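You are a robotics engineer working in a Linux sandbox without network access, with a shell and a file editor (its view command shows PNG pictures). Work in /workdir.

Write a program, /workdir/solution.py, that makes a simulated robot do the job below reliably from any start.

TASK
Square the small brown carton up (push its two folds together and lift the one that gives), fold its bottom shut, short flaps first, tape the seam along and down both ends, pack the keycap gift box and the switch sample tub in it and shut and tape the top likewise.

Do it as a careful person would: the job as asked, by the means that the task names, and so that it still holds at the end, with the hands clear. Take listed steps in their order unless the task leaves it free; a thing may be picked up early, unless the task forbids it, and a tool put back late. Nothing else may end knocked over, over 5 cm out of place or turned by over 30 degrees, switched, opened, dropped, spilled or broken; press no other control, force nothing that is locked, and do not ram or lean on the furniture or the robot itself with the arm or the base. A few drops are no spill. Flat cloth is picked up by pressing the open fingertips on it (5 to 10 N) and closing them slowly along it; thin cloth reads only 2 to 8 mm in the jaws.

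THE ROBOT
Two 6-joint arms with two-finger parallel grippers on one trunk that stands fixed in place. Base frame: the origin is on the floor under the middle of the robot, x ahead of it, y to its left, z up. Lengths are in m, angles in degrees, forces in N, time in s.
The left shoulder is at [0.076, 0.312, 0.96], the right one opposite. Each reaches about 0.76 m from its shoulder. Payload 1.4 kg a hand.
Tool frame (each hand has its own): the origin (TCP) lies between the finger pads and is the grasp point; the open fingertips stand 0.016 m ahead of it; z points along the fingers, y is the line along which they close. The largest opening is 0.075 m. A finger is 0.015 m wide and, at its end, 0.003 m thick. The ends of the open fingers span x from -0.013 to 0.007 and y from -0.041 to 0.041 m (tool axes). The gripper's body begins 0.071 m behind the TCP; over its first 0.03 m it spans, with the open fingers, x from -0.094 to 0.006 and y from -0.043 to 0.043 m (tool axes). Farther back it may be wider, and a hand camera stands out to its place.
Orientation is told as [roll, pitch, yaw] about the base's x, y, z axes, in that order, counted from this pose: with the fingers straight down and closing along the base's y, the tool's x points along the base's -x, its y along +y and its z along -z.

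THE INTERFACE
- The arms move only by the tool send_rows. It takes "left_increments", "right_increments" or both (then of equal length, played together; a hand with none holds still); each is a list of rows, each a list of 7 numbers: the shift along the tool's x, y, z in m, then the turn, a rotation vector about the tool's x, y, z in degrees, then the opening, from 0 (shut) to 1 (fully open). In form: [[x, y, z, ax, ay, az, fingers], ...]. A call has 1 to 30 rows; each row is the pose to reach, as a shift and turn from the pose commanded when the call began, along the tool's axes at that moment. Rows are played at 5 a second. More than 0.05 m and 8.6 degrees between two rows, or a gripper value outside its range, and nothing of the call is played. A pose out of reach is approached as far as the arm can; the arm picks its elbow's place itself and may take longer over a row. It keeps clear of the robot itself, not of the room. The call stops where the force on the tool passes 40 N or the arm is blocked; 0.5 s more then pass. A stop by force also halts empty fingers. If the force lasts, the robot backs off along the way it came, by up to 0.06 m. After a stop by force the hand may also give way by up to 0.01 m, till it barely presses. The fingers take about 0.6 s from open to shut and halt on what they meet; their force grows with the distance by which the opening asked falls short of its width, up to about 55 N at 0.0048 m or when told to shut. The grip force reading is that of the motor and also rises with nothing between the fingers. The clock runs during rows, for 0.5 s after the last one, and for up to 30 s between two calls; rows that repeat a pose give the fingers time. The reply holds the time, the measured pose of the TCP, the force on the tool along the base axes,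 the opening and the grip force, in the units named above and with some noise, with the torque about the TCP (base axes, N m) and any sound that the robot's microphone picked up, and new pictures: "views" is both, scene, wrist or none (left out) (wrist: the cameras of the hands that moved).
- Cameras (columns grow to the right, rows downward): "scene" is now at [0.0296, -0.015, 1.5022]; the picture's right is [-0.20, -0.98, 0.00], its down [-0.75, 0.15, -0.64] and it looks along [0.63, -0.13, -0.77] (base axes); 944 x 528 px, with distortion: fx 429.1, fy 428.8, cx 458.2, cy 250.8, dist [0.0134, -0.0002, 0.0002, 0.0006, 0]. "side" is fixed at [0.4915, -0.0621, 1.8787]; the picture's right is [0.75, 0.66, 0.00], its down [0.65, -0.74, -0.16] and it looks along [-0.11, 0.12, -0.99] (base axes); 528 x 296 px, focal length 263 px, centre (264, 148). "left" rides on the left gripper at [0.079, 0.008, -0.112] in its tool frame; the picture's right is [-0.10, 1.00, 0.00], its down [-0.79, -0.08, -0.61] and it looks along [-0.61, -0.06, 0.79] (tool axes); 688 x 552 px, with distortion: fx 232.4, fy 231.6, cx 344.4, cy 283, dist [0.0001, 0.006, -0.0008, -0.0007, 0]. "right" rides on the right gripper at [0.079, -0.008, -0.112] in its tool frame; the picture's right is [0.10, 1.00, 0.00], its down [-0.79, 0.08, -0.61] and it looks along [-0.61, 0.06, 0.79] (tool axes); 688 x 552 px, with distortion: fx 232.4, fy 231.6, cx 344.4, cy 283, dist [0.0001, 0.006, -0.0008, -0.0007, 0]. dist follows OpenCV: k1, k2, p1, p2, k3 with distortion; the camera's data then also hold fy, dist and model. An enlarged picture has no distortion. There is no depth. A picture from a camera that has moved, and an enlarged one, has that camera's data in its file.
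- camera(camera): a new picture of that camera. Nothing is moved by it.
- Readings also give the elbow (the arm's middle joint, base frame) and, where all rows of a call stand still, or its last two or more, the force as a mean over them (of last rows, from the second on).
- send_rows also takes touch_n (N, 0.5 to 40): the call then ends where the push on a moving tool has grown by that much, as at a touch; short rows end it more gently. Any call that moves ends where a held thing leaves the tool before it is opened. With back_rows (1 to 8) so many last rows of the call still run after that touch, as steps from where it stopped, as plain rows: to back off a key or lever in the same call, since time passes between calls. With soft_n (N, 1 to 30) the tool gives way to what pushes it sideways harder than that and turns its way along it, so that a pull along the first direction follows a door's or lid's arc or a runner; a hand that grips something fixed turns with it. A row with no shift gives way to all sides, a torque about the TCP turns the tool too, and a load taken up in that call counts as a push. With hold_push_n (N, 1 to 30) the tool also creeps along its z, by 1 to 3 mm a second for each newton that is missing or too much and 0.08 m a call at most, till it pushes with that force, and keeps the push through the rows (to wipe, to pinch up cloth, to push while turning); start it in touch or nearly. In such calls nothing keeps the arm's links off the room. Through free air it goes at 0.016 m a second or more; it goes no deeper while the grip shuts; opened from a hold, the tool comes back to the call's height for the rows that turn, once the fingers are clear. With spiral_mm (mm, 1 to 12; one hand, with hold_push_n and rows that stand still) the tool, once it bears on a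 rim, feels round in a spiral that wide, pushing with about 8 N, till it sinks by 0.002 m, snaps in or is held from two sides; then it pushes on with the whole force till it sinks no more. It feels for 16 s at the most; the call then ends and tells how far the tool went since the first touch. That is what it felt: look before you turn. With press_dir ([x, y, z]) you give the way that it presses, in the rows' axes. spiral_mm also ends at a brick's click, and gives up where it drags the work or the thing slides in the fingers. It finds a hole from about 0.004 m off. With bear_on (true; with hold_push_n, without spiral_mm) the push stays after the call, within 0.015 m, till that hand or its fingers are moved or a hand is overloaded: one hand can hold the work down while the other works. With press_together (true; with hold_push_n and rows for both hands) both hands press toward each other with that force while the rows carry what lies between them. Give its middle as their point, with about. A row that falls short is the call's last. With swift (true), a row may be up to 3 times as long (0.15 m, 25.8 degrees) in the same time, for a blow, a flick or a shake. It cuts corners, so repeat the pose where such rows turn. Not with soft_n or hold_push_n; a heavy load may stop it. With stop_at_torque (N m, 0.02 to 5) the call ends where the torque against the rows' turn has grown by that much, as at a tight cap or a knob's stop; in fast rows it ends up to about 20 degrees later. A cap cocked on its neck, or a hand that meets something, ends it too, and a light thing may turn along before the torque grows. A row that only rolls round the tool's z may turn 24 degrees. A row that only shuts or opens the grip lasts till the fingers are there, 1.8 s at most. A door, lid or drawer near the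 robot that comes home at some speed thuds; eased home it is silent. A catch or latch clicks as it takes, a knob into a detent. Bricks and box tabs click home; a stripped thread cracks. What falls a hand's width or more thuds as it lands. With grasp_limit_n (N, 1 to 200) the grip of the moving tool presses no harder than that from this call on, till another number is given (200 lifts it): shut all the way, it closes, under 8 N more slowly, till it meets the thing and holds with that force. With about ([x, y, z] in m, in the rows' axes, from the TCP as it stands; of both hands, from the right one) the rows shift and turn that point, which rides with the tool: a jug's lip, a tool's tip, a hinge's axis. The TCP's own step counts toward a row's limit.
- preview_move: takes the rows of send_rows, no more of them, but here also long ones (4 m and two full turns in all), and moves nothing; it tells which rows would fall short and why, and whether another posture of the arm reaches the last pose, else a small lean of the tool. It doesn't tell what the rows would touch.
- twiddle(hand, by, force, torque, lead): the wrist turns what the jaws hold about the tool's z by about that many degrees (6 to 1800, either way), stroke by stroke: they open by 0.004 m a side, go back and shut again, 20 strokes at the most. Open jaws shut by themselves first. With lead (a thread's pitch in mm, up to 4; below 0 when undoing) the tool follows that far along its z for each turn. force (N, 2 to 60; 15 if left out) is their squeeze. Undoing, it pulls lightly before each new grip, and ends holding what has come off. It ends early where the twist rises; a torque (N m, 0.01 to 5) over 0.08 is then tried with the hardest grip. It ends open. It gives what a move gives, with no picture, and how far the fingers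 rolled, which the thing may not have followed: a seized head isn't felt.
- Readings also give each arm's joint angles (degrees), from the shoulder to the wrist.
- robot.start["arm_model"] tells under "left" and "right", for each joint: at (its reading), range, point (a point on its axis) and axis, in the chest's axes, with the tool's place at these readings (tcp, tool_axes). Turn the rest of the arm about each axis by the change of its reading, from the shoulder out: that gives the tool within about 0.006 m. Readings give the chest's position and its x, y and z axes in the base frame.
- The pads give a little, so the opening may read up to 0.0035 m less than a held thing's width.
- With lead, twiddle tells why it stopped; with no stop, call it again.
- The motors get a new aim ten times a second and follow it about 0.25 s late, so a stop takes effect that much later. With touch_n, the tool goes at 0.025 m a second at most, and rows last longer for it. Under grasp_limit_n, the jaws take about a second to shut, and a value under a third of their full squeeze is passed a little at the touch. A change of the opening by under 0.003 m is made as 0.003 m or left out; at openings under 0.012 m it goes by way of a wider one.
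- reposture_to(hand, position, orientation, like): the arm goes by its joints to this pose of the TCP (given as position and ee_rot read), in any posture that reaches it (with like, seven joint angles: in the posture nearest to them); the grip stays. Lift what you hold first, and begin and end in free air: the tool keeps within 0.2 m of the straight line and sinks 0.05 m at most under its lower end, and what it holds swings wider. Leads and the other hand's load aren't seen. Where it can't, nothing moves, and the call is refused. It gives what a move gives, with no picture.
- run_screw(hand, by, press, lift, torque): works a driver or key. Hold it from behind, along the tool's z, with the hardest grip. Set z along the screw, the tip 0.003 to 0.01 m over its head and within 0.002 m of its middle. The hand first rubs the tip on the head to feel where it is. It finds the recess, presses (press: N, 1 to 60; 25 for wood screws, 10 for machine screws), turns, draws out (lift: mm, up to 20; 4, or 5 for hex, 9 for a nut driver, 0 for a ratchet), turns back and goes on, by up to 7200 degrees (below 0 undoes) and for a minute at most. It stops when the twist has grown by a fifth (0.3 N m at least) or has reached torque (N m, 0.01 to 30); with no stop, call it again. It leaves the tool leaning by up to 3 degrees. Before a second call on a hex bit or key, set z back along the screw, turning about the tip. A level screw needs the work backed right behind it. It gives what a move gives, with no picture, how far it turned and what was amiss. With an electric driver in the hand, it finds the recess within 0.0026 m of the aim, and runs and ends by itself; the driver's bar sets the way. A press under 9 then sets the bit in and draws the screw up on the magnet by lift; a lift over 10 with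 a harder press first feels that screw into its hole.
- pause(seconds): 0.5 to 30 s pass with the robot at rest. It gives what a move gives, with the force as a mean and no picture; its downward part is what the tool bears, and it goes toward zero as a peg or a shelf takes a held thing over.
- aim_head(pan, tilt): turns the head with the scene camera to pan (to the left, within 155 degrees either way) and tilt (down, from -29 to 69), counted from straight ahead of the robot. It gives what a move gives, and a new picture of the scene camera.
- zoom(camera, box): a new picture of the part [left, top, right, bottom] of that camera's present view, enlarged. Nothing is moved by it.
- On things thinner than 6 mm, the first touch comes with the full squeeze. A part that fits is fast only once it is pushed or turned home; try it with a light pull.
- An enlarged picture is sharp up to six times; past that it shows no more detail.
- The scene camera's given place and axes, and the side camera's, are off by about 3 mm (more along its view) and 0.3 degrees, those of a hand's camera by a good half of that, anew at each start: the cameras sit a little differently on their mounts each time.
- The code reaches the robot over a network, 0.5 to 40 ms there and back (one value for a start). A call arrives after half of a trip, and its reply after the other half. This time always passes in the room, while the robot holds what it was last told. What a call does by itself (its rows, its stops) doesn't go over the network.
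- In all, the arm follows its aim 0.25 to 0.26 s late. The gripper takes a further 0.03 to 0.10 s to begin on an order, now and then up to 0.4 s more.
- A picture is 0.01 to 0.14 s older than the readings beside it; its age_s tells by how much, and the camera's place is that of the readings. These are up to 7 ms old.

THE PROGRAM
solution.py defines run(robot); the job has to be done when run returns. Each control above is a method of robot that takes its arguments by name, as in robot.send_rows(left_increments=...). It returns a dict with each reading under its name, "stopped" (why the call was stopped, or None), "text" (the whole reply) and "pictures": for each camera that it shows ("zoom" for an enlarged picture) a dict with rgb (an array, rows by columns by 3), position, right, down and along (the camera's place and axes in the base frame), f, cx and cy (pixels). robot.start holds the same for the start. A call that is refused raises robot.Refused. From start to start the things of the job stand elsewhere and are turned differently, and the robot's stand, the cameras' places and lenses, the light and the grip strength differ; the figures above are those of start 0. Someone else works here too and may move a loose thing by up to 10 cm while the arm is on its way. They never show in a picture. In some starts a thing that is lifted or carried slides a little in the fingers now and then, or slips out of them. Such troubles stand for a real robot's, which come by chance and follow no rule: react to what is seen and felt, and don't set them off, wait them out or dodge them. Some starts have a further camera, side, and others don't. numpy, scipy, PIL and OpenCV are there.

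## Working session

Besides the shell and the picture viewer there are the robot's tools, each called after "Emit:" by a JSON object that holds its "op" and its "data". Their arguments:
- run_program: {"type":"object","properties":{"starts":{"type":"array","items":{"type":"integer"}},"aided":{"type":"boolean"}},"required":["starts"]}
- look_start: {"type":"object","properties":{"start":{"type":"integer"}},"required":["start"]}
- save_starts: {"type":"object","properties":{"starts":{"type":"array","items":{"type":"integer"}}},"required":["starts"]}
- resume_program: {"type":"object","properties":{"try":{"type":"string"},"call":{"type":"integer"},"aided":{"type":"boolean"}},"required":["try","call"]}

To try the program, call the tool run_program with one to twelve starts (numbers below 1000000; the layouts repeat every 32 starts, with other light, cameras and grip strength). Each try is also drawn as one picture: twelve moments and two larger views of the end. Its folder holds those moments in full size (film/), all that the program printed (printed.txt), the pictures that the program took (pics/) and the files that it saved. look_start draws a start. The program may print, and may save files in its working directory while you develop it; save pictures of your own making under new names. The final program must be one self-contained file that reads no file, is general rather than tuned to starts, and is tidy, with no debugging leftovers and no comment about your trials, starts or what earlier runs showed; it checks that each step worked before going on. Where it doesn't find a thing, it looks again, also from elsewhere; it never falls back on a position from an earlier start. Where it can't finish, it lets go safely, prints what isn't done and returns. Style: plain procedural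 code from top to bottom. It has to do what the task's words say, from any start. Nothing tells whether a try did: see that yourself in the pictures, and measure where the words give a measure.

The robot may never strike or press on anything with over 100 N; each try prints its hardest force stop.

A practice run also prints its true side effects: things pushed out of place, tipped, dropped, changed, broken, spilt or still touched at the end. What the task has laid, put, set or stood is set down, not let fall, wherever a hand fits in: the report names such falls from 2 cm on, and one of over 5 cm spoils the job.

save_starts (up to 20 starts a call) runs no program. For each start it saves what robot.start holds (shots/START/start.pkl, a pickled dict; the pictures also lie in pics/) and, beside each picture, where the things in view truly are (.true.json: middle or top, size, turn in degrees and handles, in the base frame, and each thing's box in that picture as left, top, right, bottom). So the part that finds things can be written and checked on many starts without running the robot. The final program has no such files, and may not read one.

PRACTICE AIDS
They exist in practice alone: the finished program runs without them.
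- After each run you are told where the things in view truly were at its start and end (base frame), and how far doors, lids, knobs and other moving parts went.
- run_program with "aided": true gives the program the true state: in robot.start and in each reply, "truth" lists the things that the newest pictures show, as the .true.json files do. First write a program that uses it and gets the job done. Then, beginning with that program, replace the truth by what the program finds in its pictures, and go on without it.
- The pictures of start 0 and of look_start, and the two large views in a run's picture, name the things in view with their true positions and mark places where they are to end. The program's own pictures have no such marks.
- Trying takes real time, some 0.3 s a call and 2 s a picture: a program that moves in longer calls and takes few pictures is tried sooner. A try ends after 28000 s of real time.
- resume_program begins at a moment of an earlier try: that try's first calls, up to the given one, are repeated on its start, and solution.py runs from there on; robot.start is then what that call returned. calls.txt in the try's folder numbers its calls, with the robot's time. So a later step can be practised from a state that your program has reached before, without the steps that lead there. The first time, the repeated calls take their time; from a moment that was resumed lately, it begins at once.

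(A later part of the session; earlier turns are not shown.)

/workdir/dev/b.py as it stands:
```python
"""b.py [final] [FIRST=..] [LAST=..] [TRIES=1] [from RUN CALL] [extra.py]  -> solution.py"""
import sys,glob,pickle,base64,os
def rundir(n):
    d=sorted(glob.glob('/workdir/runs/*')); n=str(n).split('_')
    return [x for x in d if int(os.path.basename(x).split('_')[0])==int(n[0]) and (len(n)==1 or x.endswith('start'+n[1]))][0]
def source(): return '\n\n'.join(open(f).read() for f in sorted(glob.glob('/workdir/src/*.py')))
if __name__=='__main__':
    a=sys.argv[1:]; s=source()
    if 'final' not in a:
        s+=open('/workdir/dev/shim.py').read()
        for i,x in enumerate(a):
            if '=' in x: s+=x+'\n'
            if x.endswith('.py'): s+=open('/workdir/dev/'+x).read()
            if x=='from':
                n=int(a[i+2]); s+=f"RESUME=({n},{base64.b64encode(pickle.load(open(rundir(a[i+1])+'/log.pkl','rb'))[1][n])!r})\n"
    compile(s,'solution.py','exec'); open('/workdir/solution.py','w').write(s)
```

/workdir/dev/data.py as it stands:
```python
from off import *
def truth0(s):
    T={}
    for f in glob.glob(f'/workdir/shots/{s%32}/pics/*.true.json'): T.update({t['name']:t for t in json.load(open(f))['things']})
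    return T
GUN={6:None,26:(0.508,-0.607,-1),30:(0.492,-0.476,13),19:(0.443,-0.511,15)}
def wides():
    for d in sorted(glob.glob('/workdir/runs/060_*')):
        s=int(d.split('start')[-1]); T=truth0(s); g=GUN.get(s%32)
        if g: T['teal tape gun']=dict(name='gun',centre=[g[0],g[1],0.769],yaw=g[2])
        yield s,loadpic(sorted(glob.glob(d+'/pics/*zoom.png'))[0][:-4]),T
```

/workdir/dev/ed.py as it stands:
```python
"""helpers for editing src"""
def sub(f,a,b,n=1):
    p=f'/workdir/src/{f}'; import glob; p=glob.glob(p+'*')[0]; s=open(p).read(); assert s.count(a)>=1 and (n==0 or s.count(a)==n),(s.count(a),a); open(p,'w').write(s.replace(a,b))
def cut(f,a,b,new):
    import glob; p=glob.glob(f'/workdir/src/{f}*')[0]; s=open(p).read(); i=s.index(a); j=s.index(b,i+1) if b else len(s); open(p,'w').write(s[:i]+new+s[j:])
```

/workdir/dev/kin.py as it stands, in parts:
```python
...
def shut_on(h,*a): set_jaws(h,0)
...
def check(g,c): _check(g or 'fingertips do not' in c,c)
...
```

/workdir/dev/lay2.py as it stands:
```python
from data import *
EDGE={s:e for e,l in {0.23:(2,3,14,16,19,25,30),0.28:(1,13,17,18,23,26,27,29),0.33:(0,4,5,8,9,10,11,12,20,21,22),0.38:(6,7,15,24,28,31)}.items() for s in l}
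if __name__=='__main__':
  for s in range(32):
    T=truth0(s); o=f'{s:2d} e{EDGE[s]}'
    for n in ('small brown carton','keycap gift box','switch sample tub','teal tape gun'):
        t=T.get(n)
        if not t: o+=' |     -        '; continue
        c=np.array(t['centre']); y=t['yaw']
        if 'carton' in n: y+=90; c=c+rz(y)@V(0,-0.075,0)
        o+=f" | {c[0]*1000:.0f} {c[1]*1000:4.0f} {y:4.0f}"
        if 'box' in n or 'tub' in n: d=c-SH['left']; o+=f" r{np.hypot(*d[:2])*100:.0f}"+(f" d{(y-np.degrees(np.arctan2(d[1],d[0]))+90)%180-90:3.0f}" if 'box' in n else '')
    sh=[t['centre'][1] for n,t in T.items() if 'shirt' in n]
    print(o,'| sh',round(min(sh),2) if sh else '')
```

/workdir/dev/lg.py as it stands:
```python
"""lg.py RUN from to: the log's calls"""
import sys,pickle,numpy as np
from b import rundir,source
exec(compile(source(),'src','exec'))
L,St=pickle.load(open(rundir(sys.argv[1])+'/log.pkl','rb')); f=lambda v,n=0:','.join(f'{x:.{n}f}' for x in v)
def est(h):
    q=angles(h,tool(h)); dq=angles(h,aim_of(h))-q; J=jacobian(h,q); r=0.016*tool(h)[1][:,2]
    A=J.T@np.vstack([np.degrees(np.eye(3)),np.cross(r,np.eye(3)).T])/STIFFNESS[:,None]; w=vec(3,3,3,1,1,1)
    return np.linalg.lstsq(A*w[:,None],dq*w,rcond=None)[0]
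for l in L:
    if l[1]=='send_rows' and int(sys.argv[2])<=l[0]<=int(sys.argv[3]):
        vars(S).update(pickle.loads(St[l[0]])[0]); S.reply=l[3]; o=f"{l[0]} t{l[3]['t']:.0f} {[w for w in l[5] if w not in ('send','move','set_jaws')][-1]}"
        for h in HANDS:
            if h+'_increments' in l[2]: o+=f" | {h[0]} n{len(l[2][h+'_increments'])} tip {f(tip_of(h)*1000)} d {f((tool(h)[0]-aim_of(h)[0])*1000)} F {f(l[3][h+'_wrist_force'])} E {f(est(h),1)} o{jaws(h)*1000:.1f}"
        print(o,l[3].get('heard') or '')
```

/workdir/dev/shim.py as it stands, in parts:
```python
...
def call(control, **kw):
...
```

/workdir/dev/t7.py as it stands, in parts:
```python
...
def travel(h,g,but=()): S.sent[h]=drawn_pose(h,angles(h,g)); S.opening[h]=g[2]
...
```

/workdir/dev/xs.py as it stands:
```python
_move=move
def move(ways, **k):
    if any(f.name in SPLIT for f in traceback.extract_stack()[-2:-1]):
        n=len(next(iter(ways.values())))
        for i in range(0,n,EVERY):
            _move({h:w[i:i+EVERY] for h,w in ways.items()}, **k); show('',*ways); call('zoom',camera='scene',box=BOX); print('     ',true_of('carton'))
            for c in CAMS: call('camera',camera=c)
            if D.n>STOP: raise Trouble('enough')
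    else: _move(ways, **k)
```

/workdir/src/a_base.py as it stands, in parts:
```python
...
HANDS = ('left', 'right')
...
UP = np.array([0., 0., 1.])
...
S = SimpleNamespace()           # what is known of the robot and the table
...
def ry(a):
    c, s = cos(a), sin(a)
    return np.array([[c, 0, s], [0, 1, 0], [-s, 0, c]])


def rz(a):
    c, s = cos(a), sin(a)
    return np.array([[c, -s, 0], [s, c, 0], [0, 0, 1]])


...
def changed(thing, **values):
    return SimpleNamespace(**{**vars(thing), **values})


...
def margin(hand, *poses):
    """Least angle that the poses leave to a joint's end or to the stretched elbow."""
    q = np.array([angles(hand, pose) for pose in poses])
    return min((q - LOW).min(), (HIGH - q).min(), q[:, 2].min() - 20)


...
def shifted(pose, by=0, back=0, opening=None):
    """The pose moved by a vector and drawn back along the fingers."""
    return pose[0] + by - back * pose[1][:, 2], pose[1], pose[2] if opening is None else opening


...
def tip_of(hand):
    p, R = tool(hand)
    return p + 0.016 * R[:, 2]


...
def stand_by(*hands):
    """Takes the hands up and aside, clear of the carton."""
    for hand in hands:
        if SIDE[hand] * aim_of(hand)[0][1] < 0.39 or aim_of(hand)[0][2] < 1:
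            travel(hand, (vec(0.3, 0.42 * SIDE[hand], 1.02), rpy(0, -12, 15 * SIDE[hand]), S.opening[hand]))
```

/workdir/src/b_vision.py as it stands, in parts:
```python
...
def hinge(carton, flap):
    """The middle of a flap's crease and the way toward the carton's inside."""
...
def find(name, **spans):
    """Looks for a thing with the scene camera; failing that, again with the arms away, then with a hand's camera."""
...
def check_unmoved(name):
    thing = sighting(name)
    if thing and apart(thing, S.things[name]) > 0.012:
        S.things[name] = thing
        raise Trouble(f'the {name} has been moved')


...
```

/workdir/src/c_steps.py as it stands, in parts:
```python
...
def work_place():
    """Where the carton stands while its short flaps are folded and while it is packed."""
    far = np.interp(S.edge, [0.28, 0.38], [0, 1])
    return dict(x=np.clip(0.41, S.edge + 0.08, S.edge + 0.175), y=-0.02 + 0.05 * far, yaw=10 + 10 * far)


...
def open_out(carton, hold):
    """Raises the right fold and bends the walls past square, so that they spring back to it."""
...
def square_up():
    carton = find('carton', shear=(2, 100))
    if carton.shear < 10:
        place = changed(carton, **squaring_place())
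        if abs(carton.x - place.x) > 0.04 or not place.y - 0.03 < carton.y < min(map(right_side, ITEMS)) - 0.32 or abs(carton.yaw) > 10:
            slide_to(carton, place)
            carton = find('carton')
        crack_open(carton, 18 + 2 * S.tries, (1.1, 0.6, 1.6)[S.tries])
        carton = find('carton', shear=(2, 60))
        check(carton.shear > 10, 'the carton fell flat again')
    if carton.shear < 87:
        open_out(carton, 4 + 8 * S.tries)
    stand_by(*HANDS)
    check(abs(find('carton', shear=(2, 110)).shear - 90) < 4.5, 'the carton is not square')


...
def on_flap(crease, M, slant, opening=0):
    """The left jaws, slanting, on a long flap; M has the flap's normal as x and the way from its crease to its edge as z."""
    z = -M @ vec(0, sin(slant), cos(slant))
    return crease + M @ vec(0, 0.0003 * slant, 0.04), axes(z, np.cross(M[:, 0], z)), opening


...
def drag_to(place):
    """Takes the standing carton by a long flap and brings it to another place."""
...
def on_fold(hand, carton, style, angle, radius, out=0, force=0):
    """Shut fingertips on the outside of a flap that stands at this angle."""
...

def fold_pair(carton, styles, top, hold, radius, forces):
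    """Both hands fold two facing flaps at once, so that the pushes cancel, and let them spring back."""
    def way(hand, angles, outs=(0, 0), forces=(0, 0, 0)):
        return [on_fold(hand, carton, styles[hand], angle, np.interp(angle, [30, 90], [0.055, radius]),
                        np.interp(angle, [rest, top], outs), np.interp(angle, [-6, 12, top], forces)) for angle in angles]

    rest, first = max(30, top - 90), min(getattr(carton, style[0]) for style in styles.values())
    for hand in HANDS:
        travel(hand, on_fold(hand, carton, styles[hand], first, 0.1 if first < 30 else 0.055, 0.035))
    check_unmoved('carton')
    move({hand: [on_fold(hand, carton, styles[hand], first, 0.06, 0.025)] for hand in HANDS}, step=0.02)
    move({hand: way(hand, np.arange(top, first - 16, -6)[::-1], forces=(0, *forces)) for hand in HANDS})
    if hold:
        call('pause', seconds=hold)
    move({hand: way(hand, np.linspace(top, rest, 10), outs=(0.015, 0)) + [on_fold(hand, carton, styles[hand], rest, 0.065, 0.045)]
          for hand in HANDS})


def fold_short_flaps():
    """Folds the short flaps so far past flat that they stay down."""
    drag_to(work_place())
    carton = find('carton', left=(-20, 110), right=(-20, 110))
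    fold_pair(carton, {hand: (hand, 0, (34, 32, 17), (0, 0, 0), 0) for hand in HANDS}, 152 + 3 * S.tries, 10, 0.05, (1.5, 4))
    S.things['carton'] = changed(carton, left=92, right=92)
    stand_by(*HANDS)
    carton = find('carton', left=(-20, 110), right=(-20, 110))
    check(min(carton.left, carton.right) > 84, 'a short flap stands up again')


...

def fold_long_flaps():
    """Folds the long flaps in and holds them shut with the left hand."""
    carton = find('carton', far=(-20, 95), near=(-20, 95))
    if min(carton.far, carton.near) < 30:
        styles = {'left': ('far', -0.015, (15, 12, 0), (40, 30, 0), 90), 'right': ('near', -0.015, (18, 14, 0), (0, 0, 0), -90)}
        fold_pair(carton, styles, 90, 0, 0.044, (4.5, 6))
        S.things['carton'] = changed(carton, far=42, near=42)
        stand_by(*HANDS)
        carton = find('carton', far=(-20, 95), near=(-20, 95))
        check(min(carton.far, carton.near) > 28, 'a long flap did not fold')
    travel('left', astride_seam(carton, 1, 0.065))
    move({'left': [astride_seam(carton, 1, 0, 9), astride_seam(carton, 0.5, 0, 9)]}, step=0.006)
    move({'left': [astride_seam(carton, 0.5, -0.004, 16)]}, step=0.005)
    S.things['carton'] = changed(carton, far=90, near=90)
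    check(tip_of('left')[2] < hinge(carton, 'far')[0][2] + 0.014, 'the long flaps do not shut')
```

```bash
cd /workdir/dev && python3 - <<'E'
from ed import *
sub('c',"np.interp(angle, [-6, 12, top], forces)) for angle in angles]","np.interp(angle, [first, first + 20, top], forces)) for angle in angles]")
sub('c',"152 + 3 * S.tries, 10, 0.05, (1.5, 4))","152 + 3 * S.tries, 10, 0.05, (2, 4))")
sub('c',"open_out(carton, 4 + 8 * S.tries)","open_out(carton, 6 + 8 * S.tries)")
sub('c',"""    drag_to(work_place())
    carton = find('carton', left=(-20, 110), right=(-20, 110))
    fold_pair""","""    drag_to(work_place())
    carton = find('carton', left=(-20, 110), right=(-20, 110), **({} if S.things['carton'].sealed else {'shear': (74, 104)}))
    fold_pair""")
sub('c',"S.things['carton'] = changed(carton, left=92, right=92)","S.things['carton'] = changed(carton, left=92, right=92, shear=90)")
sub('c',"""    if min(carton.far, carton.near) < 30:
        styles""","""    for flap in ('near', 'far'):
        if getattr(carton, flap) < 12:
            carton = break_crease(carton, flap)
    if min(carton.far, carton.near) < 33:
        styles""")
sub('c',"fold_pair(carton, styles, 90, 0, 0.044, (4.5, 6))","fold_pair(carton, styles, 90, 0, 0.044, (4, 6))")
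sub('c',"check(min(carton.far, carton.near) > 28, 'a long flap did not fold')","check(min(carton.far, carton.near) > 33, 'a long flap did not fold')")
sub('c',"def fold_long_flaps():",'''def break_crease(carton, flap):
    """Bends a long flap in with the left jaws; a push against its fresh crease would shove the carton away."""
    def grip(angle, slant):
        return on_flap(hinge(carton, flap)[0] - 0.001 * UP, rz(carton.yaw) @ ry(angle if flap == 'near' else -angle), slant)

    first = getattr(carton, flap)
    slant = max(range(20, 50, 5), key=lambda slant: min(10, margin('left', shifted(grip(first, slant), back=0.075), grip(42, slant))) - 0.1 * slant)
    travel('left', shifted(grip(first, slant), back=0.075, opening=0.6))
    move({'left': [shifted(grip(first, slant), opening=0.6), shifted(grip(first, slant), opening=0.15)]}, step=0.02)
    shut_on('left', 'the flap', 25, 0.001, 0.008)
    move({'left': [grip(angle, slant) for angle in (*np.linspace(first, 42, 8), 42, 34, 27, 20)]})
    move({'left': [shifted(grip(20, slant), back=back, opening=0.45) for back in (0, 0, 0.09)]}, step=0.025)
    S.things['carton'] = changed(carton, **{flap: 20})
    stand_by('left')
    carton = find('carton', far=(-20, 95), near=(-20, 95))
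    check(getattr(carton, flap) > 12, 'a long flap did not bend')
    return carton


def fold_long_flaps():''')
E
python3 kin.py 3 18 0 7; python3 b.py TRIES=1 from 67_18 151
```

```text
3 0.23 t658 3:rooml1b29/45@stand_up=-22
18 0.28 t693
0 0.33 t694
7 0.38 t698 11:reachl@pack=-0 14:reachl@break_crease=-2
```

Emit:
{"op": "resume_program", "data": {"try": "067_start18", "call": 151, "aided": true}}

```text
start 18: the program ran to its end; ended at 374 s after 24 calls; force stops 0; side effects: none; picture: runs/071_start18/film.png
truly, at the start (base frame, m): small brown carton middle [0.476, -0.118, 0.742], turned -89.0 degrees; keycap gift box middle [0.51, 0.196, 0.758], turned -162.0 degrees; small brown carton inside top [0.431, -0.119, 0.818], turned -89.0 degrees; switch sample tub middle [0.338, 0.175, 0.761], turned 173.0 degrees; small brown carton front bottom flap middle [0.387, -0.119, 0.742], turned to 0.0 degrees (shut 90.0, open 0.0); small brown carton left bottom flap middle [0.39, -0.084, 0.748], turned to 0.0 degrees (shut 90.0, open 0.0); small brown carton back bottom flap middle [0.389, -0.269, 0.751], turned to 0.0 degrees (shut 90.0, open 0.0); small brown carton left wall middle [0.475, -0.083, 0.748], turned to 2.0 degrees (shut 90.0, open 0.0); small brown carton back wall middle [0.478, -0.268, 0.751], turned to 178.0 degrees (shut 90.0, open 0.0); small brown carton left top flap middle [0.56, -0.082, 0.748], turned to 0.0 degrees (shut 90.0, open 0.0); small brown carton front top flap middle [0.565, -0.117, 0.742], turned to 0.0 degrees (shut 90.0, open 0.0); small brown carton back top flap middle [0.567, -0.267, 0.751], turned to 0.0 degrees (shut 90.0, open 0.0); folded green t-shirt middle [0.436, 0.514, 0.77],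 turned -89.0 degrees; folded green t-shirt middle [0.433, 0.505, 0.75], turned -91.0 degrees; macro pad leaflet middle [0.721, -0.2, 0.873], turned 90.0 degrees; teal tape gun middle [0.554, -0.506, 0.769], turned 3.0 degrees
truly, at the end (base frame, m): small brown carton middle [0.369, -0.202, 0.866], turned -42.0 degrees; keycap gift box middle [0.358, 0.267, 0.758], turned -180.0 degrees; small brown carton inside top [0.42, -0.144, 0.911], turned -42.0 degrees; switch sample tub middle [0.484, 0.266, 0.761], turned 172.0 degrees; small brown carton front bottom flap middle [0.387, -0.181, 0.944], turned to 45.8 degrees (shut 90.0, open 0.0); folded green t-shirt middle [0.436, 0.514, 0.77], turned -89.0 degrees; small brown carton right bottom flap middle [0.479, -0.194, 0.91], turned to 94.7 degrees (shut 90.0, open 0.0); folded green t-shirt middle [0.433, 0.505, 0.75], turned -91.0 degrees; teal tape gun middle [0.449, -0.525, 0.769], turned 30.0 degrees; small brown carton right wall middle [0.506, -0.221, 0.866], turned to 87.4 degrees (shut 90.0, open 0.0); small brown carton front top flap middle [0.369, -0.201, 0.778], turned to 0.9 degrees (shut 90.0, open 0.0); small brown carton left bottom flap middle [0.366, -0.098, 0.91], turned to 95.1 degrees (shut 90.0, open 0.0); small brown carton back bottom flap middle [0.469, -0.099, 0.954], turned to 16.8 degrees (shut 90.0, open 0.0); small brown carton right top flap middle [0.506, -0.221, 0.782], turned to -0.0 degrees (shut 90.0, open 0.0); small brown carton left wall middle [0.339, -0.072, 0.866], turned to 87.4 degrees (shut 90.0, open 0.0); small brown carton back wall middle [0.476, -0.091, 0.866], turned to 92.6 degrees (shut 90.0, open 0.0)
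truly, parts that move: small brown carton front bottom flap turns from 90 (shut) to 0 (open) degrees: 0 at the start, -1.8 to 90.4 on the way, 45.8 at the end; small brown carton left bottom flap turns from 90 (shut) to 0 (open) degrees: 0 at the start, 0 to 95.3 on the way, 95.1 at the end; small brown carton back bottom flap turns from 90 (shut) to 0 (open) degrees: 0 at the start, 0 to 19.2 on the way, 16.8 at the end; small brown carton left wall turns from 90 (shut) to 0 (open) degrees: 2 at the start, 2 to 87.8 on the way, 87.4 at the end; small brown carton back wall turns from 90 (shut) to 0 (open) degrees: 178 at the start, 92.2 to 178 on the way, 92.6 at the end; small brown carton left top flap turns from 90 (shut) to 0 (open) degrees: 0 at the start, 0 to 0 on the way, 0 at the end; small brown carton front top flap turns from 90 (shut) to 0 (open) degrees: 0 at the start, 0 to 9.8 on the way, 0.9 at the end; small brown carton back top flap turns from 90 (shut) to 0 (open) degrees: 0 at the start, -2.9 to 1.3 on the way, 0.2 at the end
== 7 [151] t311 shutting and taping the bottom
[152] carton 440,-130 y45 f2 n-2 v.98 e.60 c.86 T 441,-128,866 y45 t90 lbf=95 rbf=95 Kw=93 lw=87 rw=87
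[159] carton 444,-129 y45 f2 n15 v.98 e.64 c.88 T 444,-126,866 y45 t90 fbf=16 lbf=95 rbf=95 Kw=92 lw=88 rw=88
[166] carton 443,-128 y44 f17 n15 v1.00 e.64 c.85 T 443,-125,866 y45 t90 Kbf=16 fbf=16 lbf=95 rbf=95 Kw=92 lw=88 rw=88
[169] carton 443,-128 y44 v.94 e.62 c.81 T 443,-125,866 y45 t90 Kbf=16 fbf=16 lbf=95 rbf=95 Kw=92 lw=88 rw=88
[175] carton 422,-149 y48 f18 n48 v1.00 e.63 c.90 T 423,-147,866 y48 t90 Kbf=17 fbf=46 lbf=95 rbf=95 Kw=93 lw=87 rw=87
EXC Trouble('a long flap did not fold') ['shut_and_tape:1414', 'fold_long_flaps:1240', 'check:38']
```

```bash
cd /workdir/dev && python3 lg.py 71 152 175; python3 b.py TRIES=1 "SPLIT=['fold_pair']" EVERY=2 "CAMS=['left']" STOP=192 from 71 166 xs.py; sed -i 's/^def fold_long_flaps():/def fold_long_flaps():/' ../solution.py
```

```text
153 t318 travel | l n26 tip 351,-157,1005 d -1,-1,1 F 4,-7,3 E 0.5,-0.4,-0.6 o44.6 
154 t322 break_crease | l n5 tip 386,-185,943 d 1,-0,-0 F -1,1,-0 E 0.1,-0.3,0.2 o11.0 
155 t323 shut_on | l n1 tip 385,-185,944 d 1,-0,2 F 1,-4,3 E 0.4,-0.6,-0.8 o2.8 
156 t327 break_crease | l n14 tip 394,-178,944 d 2,-1,3 F -2,1,-1 E 0.1,-0.7,-1.1 o2.8 
157 t329 break_crease | l n6 tip 373,-123,1010 d 0,0,-1 F 0,-2,-0 E -0.2,0.4,0.4 o33.8 
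158 t333 travel | l n20 tip 305,419,1005 d 2,-1,1 F 2,1,0 E -0.1,0.4,-1.0 o33.8 
160 t338 travel | l n17 tip 464,-44,1005 d -2,1,1 F -6,5,-4 E 0.7,-0.5,-0.9 o44.4 
161 t342 break_crease | l n5 tip 497,-74,942 d 0,-0,-1 F 8,-7,3 E -0.2,0.2,0.8 o11.6 
162 t343 shut_on | l n1 tip 497,-75,942 d 0,-1,-0 F 0,-1,1 E 0.1,0.0,0.4 o2.8 
163 t346 break_crease | l n14 tip 492,-81,941 d 1,-1,-0 F -2,3,1 E -0.2,0.3,0.5 o3.0 
164 t348 break_crease | l n6 tip 437,-61,1010 d 1,-0,-1 F 3,-2,0 E -0.3,0.1,0.6 o34.0 
165 t353 travel | l n19 tip 303,421,1003 d -0,1,-1 F 1,0,1 E -0.2,-0.2,2.6 o34.0 
167 t358 travel | l n16 tip 496,-51,1025 d 1,2,2 F -7,4,-4 E 0.8,-1.6,-1.6 o0.0 
168 t360 travel | r n7 tip 388,-198,1023 d -1,0,-1 F 2,-1,2 E -0.1,-0.4,1.2 o0.0 
170 t362 fold_pair | l n3 tip 497,-52,982 d 1,0,1 F 4,-3,1 E 0.0,-0.2,-0.4 o0.0 | r n3 tip 388,-199,983 d 0,-0,0 F 2,0,2 E 0.2,0.3,-0.4 o0.0 
171 t365 fold_pair | l n16 tip 467,-78,919 d 20,3,10 F 3,5,7 E -2.9,-2.9,-5.1 o0.0 | r n16 tip 420,-167,916 d -2,0,5 F -2,-3,11 E 0.8,1.3,-5.6 o0.0 
172 t368 fold_pair | l n12 tip 494,-53,999 d -0,0,1 F -3,2,-2 E 0.2,-0.5,-0.8 o0.0 | r n12 tip 391,-197,997 d 1,1,-1 F -0,0,-1 E -0.3,-0.5,1.6 o0.0 
173 t372 travel | l n17 tip 304,419,1003 d 1,-2,-1 F 3,1,2 E -0.4,0.3,2.6 o0.0 
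174 t374 travel | r n7 tip 305,-420,1005 d 1,1,1 F 2,-0,2 E -0.0,-0.2,-1.5 o0.0 
```

Emit:
{"op": "resume_program", "data": {"try": "071_start18", "call": 166, "aided": true}}

```text
start 18: the program ran to its end; ended at 369 s after 28 calls; force stops 0; side effects: parcel carton back bottom is still touched; parcel carton front bottom is still touched; picture: runs/072_start18/film.png
truly, at the start (base frame, m): small brown carton middle [0.476, -0.118, 0.742], turned -89.0 degrees; keycap gift box middle [0.51, 0.196, 0.758], turned -162.0 degrees; small brown carton inside top [0.431, -0.119, 0.818], turned -89.0 degrees; switch sample tub middle [0.338, 0.175, 0.761], turned 173.0 degrees; small brown carton front bottom flap middle [0.387, -0.119, 0.742], turned to 0.0 degrees (shut 90.0, open 0.0); small brown carton left bottom flap middle [0.39, -0.084, 0.748], turned to 0.0 degrees (shut 90.0, open 0.0); small brown carton back bottom flap middle [0.389, -0.269, 0.751], turned to 0.0 degrees (shut 90.0, open 0.0); small brown carton left wall middle [0.475, -0.083, 0.748], turned to 2.0 degrees (shut 90.0, open 0.0); small brown carton back wall middle [0.478, -0.268, 0.751], turned to 178.0 degrees (shut 90.0, open 0.0); small brown carton left top flap middle [0.56, -0.082, 0.748], turned to 0.0 degrees (shut 90.0, open 0.0); small brown carton front top flap middle [0.565, -0.117, 0.742], turned to 0.0 degrees (shut 90.0, open 0.0); small brown carton back top flap middle [0.567, -0.267, 0.751], turned to 0.0 degrees (shut 90.0, open 0.0); folded green t-shirt middle [0.436, 0.514, 0.77], turned -89.0 degrees; folded green t-shirt middle [0.433, 0.505, 0.75], turned -91.0 degrees; macro pad leaflet middle [0.721, -0.2, 0.873], turned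 90.0 degrees; teal tape gun middle [0.554, -0.506, 0.769], turned 3.0 degrees
truly, at the end (base frame, m): small brown carton middle [0.374, -0.191, 0.865], turned -45.0 degrees; keycap gift box middle [0.358, 0.267, 0.758], turned -180.0 degrees; small brown carton inside top [0.427, -0.136, 0.91], turned -45.0 degrees; switch sample tub middle [0.484, 0.266, 0.761], turned 172.0 degrees; small brown carton front bottom flap middle [0.4, -0.164, 0.921], turned to 82.3 degrees (shut 90.0, open 0.0); small brown carton back bottom flap middle [0.474, -0.099, 0.951], turned to 26.8 degrees (shut 90.0, open 0.0); small brown carton right bottom flap middle [0.484, -0.189, 0.909], turned to 94.7 degrees (shut 90.0, open 0.0); small brown carton back wall middle [0.486, -0.086, 0.866], turned to 92.6 degrees (shut 90.0, open 0.0); small brown carton left bottom flap middle [0.376, -0.088, 0.909], turned to 95.1 degrees (shut 90.0, open 0.0); small brown carton right wall middle [0.51, -0.217, 0.865], turned to 87.4 degrees (shut 90.0, open 0.0); small brown carton left wall middle [0.351, -0.06, 0.865], turned to 87.4 degrees (shut 90.0, open 0.0); small brown carton back top flap middle [0.489, -0.083, 0.778], turned to -4.4 degrees (shut 90.0, open 0.0); small brown carton front top flap middle [0.381, -0.184, 0.777], turned to 13.4 degrees (shut 90.0, open 0.0); small brown carton right top flap middle [0.51, -0.216, 0.781], turned to -0.0 degrees (shut 90.0, open 0.0); small brown carton left top flap middle [0.351, -0.059, 0.781], turned to 0.0 degrees (shut 90.0, open 0.0); macro pad leaflet middle [0.721, -0.2, 0.873], turned 90.0 degrees
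truly, parts that move: small brown carton front bottom flap turns from 90 (shut) to 0 (open) degrees: 0 at the start, -1.8 to 82.3 on the way, 82.3 at the end; small brown carton left bottom flap turns from 90 (shut) to 0 (open) degrees: 0 at the start, 0 to 95.3 on the way, 95.1 at the end; small brown carton back bottom flap turns from 90 (shut) to 0 (open) degrees: 0 at the start, 0 to 41.1 on the way, 26.8 at the end; small brown carton left wall turns from 90 (shut) to 0 (open) degrees: 2 at the start, 2 to 87.8 on the way, 87.4 at the end; small brown carton back wall turns from 90 (shut) to 0 (open) degrees: 178 at the start, 92.2 to 178 on the way, 92.6 at the end; small brown carton left top flap turns from 90 (shut) to 0 (open) degrees: 0 at the start, 0 to 0 on the way, 0 at the end; small brown carton front top flap turns from 90 (shut) to 0 (open) degrees: 0 at the start, 0 to 13.4 on the way, 13.4 at the end; small brown carton back top flap turns from 90 (shut) to 0 (open) degrees: 0 at the start, -4.4 to 1.3 on the way, -4.4 at the end
== 7 [166] t353 shutting and taping the bottom
[167] carton 442,-128 y45 f17 n15 v1.00 e.62 c.85 T 443,-125,866 y45 t90 Kbf=16 fbf=16 lbf=95 rbf=95 Kw=92 lw=88 rw=88
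[170] carton 442,-128 y44 v.94 e.62 c.80 T 443,-125,866 y45 t90 Kbf=16 fbf=16 lbf=95 rbf=95 Kw=92 lw=88 rw=88
[171]  l tip=496,-52,983 d=1,0,2 F=6,-4,3 o=0.0
[171]  r tip=388,-199,982 d=-0,0,-0 F=3,0,1 o=0.0
       T 443,-125,866 y45 t90 Kbf=16 fbf=16 lbf=95 rbf=95 Kw=92 lw=88 rw=88
[174]  l tip=485,-61,969 d=1,1,-1 F=1,-1,0 o=0.0
[174]  r tip=396,-191,972 d=-1,-1,-0 F=-4,-2,-3 o=0.0
       T 443,-125,866 y45 t90 Kbf=16 fbf=16 lbf=95 rbf=95 Kw=92 lw=88 rw=88
[177]  l tip=476,-69,970 d=1,1,1 F=-0,0,1 o=0.0
[177]  r tip=407,-182,971 d=-1,-1,-0 F=2,-1,2 o=0.0
       T 443,-125,866 y45 t90 Kbf=16 fbf=16 lbf=95 rbf=95 Kw=93 lw=87 rw=87
[180]  l tip=468,-76,966 d=10,4,3 F=-4,7,-0 o=0.0
[180]  r tip=416,-173,966 d=-8,-4,-2 F=-6,-5,-1 o=0.0
       T 444,-126,866 y45 t90 Kbf=26 fbf=28 lbf=95 rbf=95 Kw=93 lw=87 rw=87
[183]  l tip=463,-82,960 d=14,3,7 F=8,0,7 o=0.0
[183]  r tip=423,-166,959 d=-9,-3,-0 F=-2,-4,6 o=0.0
       T 444,-126,866 y45 t90 Kbf=37 fbf=40 lbf=95 rbf=95 Kw=93 lw=87 rw=87
[186]  l tip=463,-84,950 d=18,3,7 F=-1,8,4 o=0.0
[186]  r tip=426,-163,950 d=-8,-2,2 F=-4,-4,4 o=0.0
       T 441,-129,866 y45 t90 Kbf=41 fbf=54 lbf=95 rbf=95 Ktf=-2 ftf=4 Kw=93 lw=87 rw=87
[189]  l tip=464,-84,941 d=22,2,10 F=4,4,8 o=0.0
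[189]  r tip=427,-162,938 d=-6,-1,2 F=-4,-3,4 o=0.0
       T 437,-133,866 y45 t90 Kbf=41 fbf=68 lbf=95 rbf=95 Ktf=-4 ftf=8 Kw=93 lw=87 rw=87
[192]  l tip=467,-82,928 d=24,3,9 F=0,9,6 o=0.0
[192]  r tip=422,-165,924 d=-6,-2,1 F=-5,-4,4 o=0.0
       T 431,-139,865 y45 t89 Kbf=27 fbf=82 lbf=95 rbf=95 Ktf=-4 ftf=13 Kw=93 lw=87 rw=87
EXC Trouble('enough') ['shut_and_tape:1414', 'fold_long_flaps:1236', 'fold_pair:1176', 'move:1655']
```

```bash
cd /workdir/dev && ls ../runs/072*/pics | tail -16 | tr '\n' ' '; cat mont.py; python3 mont.py 72 3 520 '18[147]_zoom' '190_zoom' '193_zoom' '188_left'
```

```text
222_zoom.json 222_zoom.png 223_left.json 223_left.png 225_zoom.json 225_zoom.png 226_left.json 226_left.png 228_zoom.json 228_zoom.png 229_left.json 229_left.png 231_zoom.json 231_zoom.png 232_left.json 232_left.png import sys,glob,os
from PIL import Image, ImageDraw
# usage: mont.py run|last cols width pattern...
run=sys.argv[1]
d=sorted(glob.glob('/workdir/runs/*'),key=lambda s:int(os.path.basename(s).split('_')[0]))
n=run.split('_'); d=d[-1] if run=='last' else [x for x in d if int(os.path.basename(x).split('_')[0])==int(n[0]) and (len(n)==1 or x.endswith('start'+n[1]))][0]
cols=int(sys.argv[2]); w=int(sys.argv[3]); fs=[]
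for p in sys.argv[4:]:
    fs+=sorted(glob.glob(d+'/'+(p if '/' in p else 'pics/'+p+'*.png')))
ims=[Image.open(f).convert('RGB') for f in fs]
ims=[i.resize((w,int(i.height*w/i.width)),Image.LANCZOS) for i in ims]
rows=[ims[i:i+cols] for i in range(0,len(ims),cols)]
W=Image.new('RGB',(w*cols,sum(max(i.height for i in r) for r in rows))); y=0; k=0
for r in rows:
    for j,i in enumerate(r):
        D=ImageDraw.Draw(i); D.rectangle([0,0,90,12],fill=(0,0,0)); D.text((2,0),os.path.basename(fs[k])[:-4],fill=(255,255,0)); k+=1
        W.paste(i,(j*w,y))
    y+=max(i.height for i in r)
W.save('/workdir/tmp/m.jpg',quality=88); print(d,len(fs),W.size)Traceback (most recent call last):
  File "/workdir/dev/mont.py", line 19, in <module>
    W.save('/workdir/tmp/m.jpg',quality=88); print(d,len(fs),W.size)
    ~~~~~~^^^^^^^^^^^^^^^^^^^^^^^^^^^^^^^^^
    save_handler(self, fp, filename)
    ~~~~~~~~~~~~^^^^^^^^^^^^^^^^^^^^
    ImageFile._save(
    ~~~~~~~~~~~~~~~^
        im, fp, [ImageFile._Tile("jpeg", (0, 0) + im.size, 0, rawmode)], bufsize
        ^^^^^^^^^^^^^^^^^^^^^^^^^^^^^^^^^^^^^^^^^^^^^^^^^^^^^^^^^^^^^^^^^^^^^^^^
    )
    ^
    _encode_tile(im, fp, tile, bufsize, fh)
    ~~~~~~~~~~~~^^^^^^^^^^^^^^^^^^^^^^^^^^^
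    encoder.setimage(im.im, extents)
    ~~~~~~~~~~~~~~~~^^^^^^^^^^^^^^^^
ValueError: cannot write empty image
```

```bash
cd /workdir/dev && python3 mont.py 72 2 560 '225_zoom' '231_zoom' '226_left' '232_left'
```

```text
/workdir/runs/072_start18 4 (1120, 759)
```

View /workdir/tmp/m.jpg

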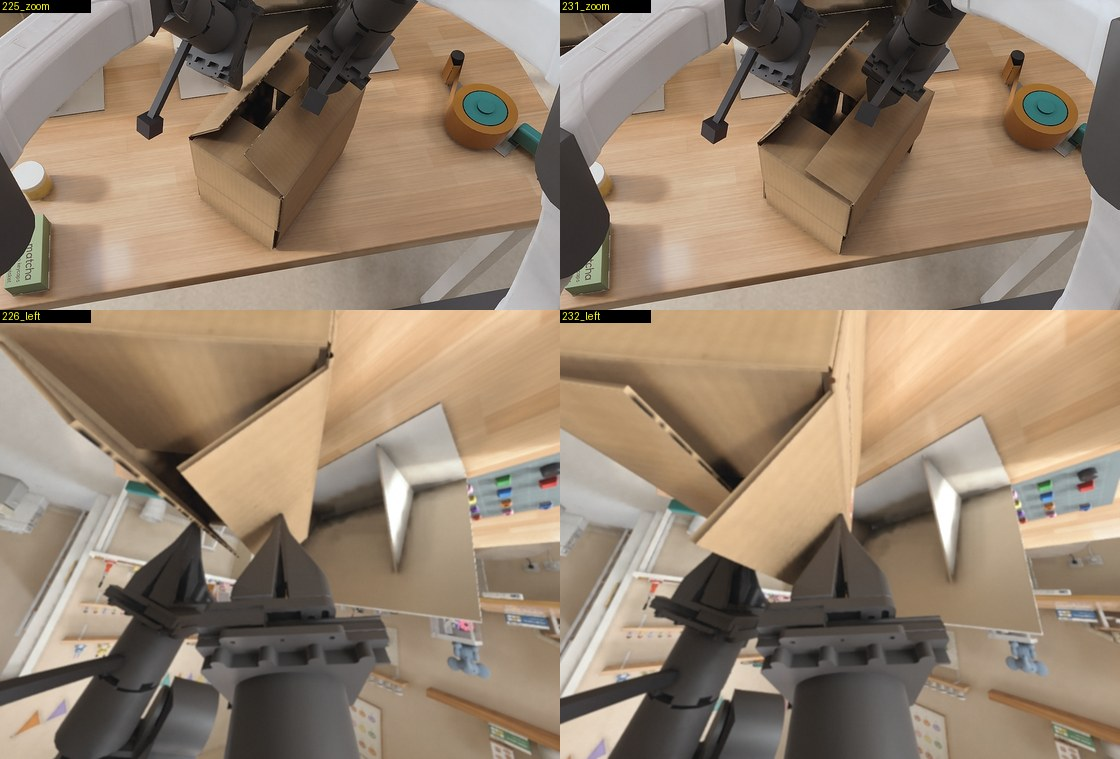

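```bash
cd /workdir/dev && python3 - <<'E'
from ed import *
cut('c',"def fold_pair(","def fold_short_flaps",'''def fold_pair(carton, styles, top, hold, radius, force):
    """Both hands fold two facing flaps at once, so that the pushes cancel, and let them spring back."""
    rest, first = max(30, top - 90), min(getattr(carton, style[0]) for style in styles.values())
    lead = dict.fromkeys(HANDS, 0)

    def pose(hand, angle, out=0, push=0):
        fold = on_fold(hand, carton, styles[hand], angle, np.interp(angle, [30, 90], [radius + 0.005, radius]), out, push)
        return shifted(fold, lead[hand] * np.interp(angle, [70, 110], [1, 0]) * (push > 0) * hinge(carton, styles[hand][0])[1])

    def push_through(angles):
        move({hand: [pose(hand, angle, push=force * np.interp(angle, [first, first + 20], [0, 1])) for angle in angles] for hand in HANDS})

    for hand in HANDS:
        travel(hand, on_fold(hand, carton, styles[hand], first, 0.1 if first < 30 else 0.055, 0.035))
    check_unmoved('carton')
    move({hand: [on_fold(hand, carton, styles[hand], first, 0.06, 0.025), pose(hand, first, 0.01)] for hand in HANDS}, step=0.02)
    angle = first
    while angle < 68:
        push_through([angle + 5, angle + 10])
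        angle += 10
        # A hand that stays behind would slide down its flap, so it is given a lead.
        for hand in HANDS:
            p, R, _ = pose(hand, angle)
            miss = (p + 0.016 * R[:, 2] - tip_of(hand)) @ hinge(carton, styles[hand][0])[1]
            lead[hand] = np.clip(lead[hand] + miss, -0.01, 0.025)
    push_through(np.arange(top, angle, -6)[::-1])
    if hold:
        call('pause', seconds=hold)
    move({hand: [pose(hand, top + k * (rest - top), 0.015 * k) for k in np.linspace(0, 1, 10)]
          + [on_fold(hand, carton, styles[hand], rest, 0.065, 0.045)] for hand in HANDS})


''')
sub('c',"10, 0.05, (2, 4))","10, 0.05, 3.5)")
sub('c',"fold_pair(carton, styles, 90, 0, 0.044, (4, 6))","fold_pair(carton, styles, 88, 0, 0.048, 5.5)")
sub('c',"grip(42, slant)","grip(44, slant)")
sub('c',"np.linspace(first, 42, 8), 42,","np.linspace(first, 44, 8), 44,")
E
python3 b.py TRIES=1 from 71 166
```

```text
(no output)
```

Emit:
{"op": "resume_program", "data": {"try": "071_start18", "call": 166, "aided": true}}

```text
start 18: the program ran to its end; ended at 488 s after 62 calls; force stops 0; side effects: none; picture: runs/073_start18/film.png
truly, at the start (base frame, m): small brown carton middle [0.476, -0.118, 0.742], turned -89.0 degrees; keycap gift box middle [0.51, 0.196, 0.758], turned -162.0 degrees; small brown carton inside top [0.431, -0.119, 0.818], turned -89.0 degrees; switch sample tub middle [0.338, 0.175, 0.761], turned 173.0 degrees; small brown carton front bottom flap middle [0.387, -0.119, 0.742], turned to 0.0 degrees (shut 90.0, open 0.0); small brown carton left bottom flap middle [0.39, -0.084, 0.748], turned to 0.0 degrees (shut 90.0, open 0.0); small brown carton back bottom flap middle [0.389, -0.269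, 0.751], turned to 0.0 degrees (shut 90.0, open 0.0); small brown carton left wall middle [0.475, -0.083, 0.748], turned to 2.0 degrees (shut 90.0, open 0.0); small brown carton back wall middle [0.478, -0.268, 0.751], turned to 178.0 degrees (shut 90.0, open 0.0); small brown carton left top flap middle [0.56, -0.082, 0.748], turned to 0.0 degrees (shut 90.0, open 0.0); small brown carton front top flap middle [0.565, -0.117, 0.742], turned to 0.0 degrees (shut 90.0, open 0.0); small brown carton back top flap middle [0.567, -0.267, 0.751], turned to 0.0 degrees (shut 90.0, open 0.0); folded green t-shirt middle [0.436, 0.514, 0.77], turned -89.0 degrees; folded green t-shirt middle [0.433, 0.505, 0.75], turned -91.0 degrees; macro pad leaflet middle [0.721, -0.2, 0.873], turned 90.0 degrees; teal tape gun middle [0.554, -0.506, 0.769], turned 3.0 degrees
truly, at the end (base frame, m): small brown carton middle [0.386, -0.18, 0.866], turned -44.0 degrees; keycap gift box middle [0.358, 0.267, 0.758], turned -180.0 degrees; small brown carton inside top [0.439, -0.124, 0.911], turned -44.0 degrees; switch sample tub middle [0.484, 0.266, 0.761], turned 172.0 degrees; folded green t-shirt middle [0.436, 0.514, 0.77], turned -89.0 degrees; small brown carton front bottom flap middle [0.412, -0.152, 0.917], turned to 90.4 degrees (shut 90.0, open 0.0); folded green t-shirt middle [0.433, 0.505, 0.75], turned -91.0 degrees; teal tape gun middle [0.449, -0.531, 0.769], turned 34.0 degrees; small brown carton right bottom flap middle [0.496, -0.177, 0.91], turned to 94.7 degrees (shut 90.0, open 0.0); small brown carton right wall middle [0.522, -0.204, 0.866], turned to 87.4 degrees (shut 90.0, open 0.0); small brown carton front top flap middle [0.386, -0.179, 0.778], turned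 to 1.1 degrees (shut 90.0, open 0.0); small brown carton left bottom flap middle [0.387, -0.077, 0.91], turned to 95.1 degrees (shut 90.0, open 0.0); small brown carton back bottom flap middle [0.47, -0.101, 0.917], turned to 90.4 degrees (shut 90.0, open 0.0); small brown carton right top flap middle [0.522, -0.204, 0.782], turned to -0.0 degrees (shut 90.0, open 0.0); small brown carton left wall middle [0.361, -0.049, 0.866], turned to 87.4 degrees (shut 90.0, open 0.0); small brown carton back wall middle [0.497, -0.074, 0.866], turned to 92.6 degrees (shut 90.0, open 0.0)
truly, parts that move: small brown carton front bottom flap turns from 90 (shut) to 0 (open) degrees: 0 at the start, 0 to 90.5 on the way, 90.4 at the end; small brown carton left bottom flap turns from 90 (shut) to 0 (open) degrees: 0 at the start, 0 to 95.2 on the way, 95.1 at the end; small brown carton back bottom flap turns from 90 (shut) to 0 (open) degrees: 0 at the start, 0 to 90.4 on the way, 90.4 at the end; small brown carton left wall turns from 90 (shut) to 0 (open) degrees: 2 at the start, 2 to 87.5 on the way, 87.4 at the end; small brown carton back wall turns from 90 (shut) to 0 (open) degrees: 178 at the start, 92.5 to 178 on the way, 92.6 at the end; small brown carton left top flap turns from 90 (shut) to 0 (open) degrees: 0 at the start, 0 to 0 on the way, 0 at the end; small brown carton front top flap turns from 90 (shut) to 0 (open) degrees: 0 at the start, 0 to 6.2 on the way, 1.1 at the end; small brown carton back top flap turns from 90 (shut) to 0 (open) degrees: 0 at the start, -4.1 to 1.2 on the way, 0.4 at the end
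== 7 [166] t353 shutting and taping the bottom
[167] carton 442,-128 y45 f17 n15 v1.00 e.63 c.85 T 443,-125,866 y45 t90 Kbf=16 fbf=16 lbf=95 rbf=95 Kw=92 lw=88 rw=88
[170] carton 442,-128 y44 v.94 e.59 c.81 T 443,-125,866 y45 t90 Kbf=16 fbf=16 lbf=95 rbf=95 Kw=92 lw=88 rw=88
[182] carton 439,-130 y46 f43 n46 v1.00 e.61 c.88 T 441,-127,866 y46 t90 Kbf=42 fbf=44 lbf=95 rbf=95 ftf=2 Kw=93 lw=87 rw=87
[187] w gun 449,-533 y34 v.42 e.68 c.53 T 449,-525,769 y30
[228] carton 440,-128 y46 f63 n25 v1.00 e.48 c.71 T 442,-127,866 y46 t90 Kbf=90 fbf=90 lbf=95 rbf=95 Kw=93 lw=87 rw=87
EXC Trouble('the tape does not hold the flaps') ['shut_and_tape:1434', 'check:38']
```

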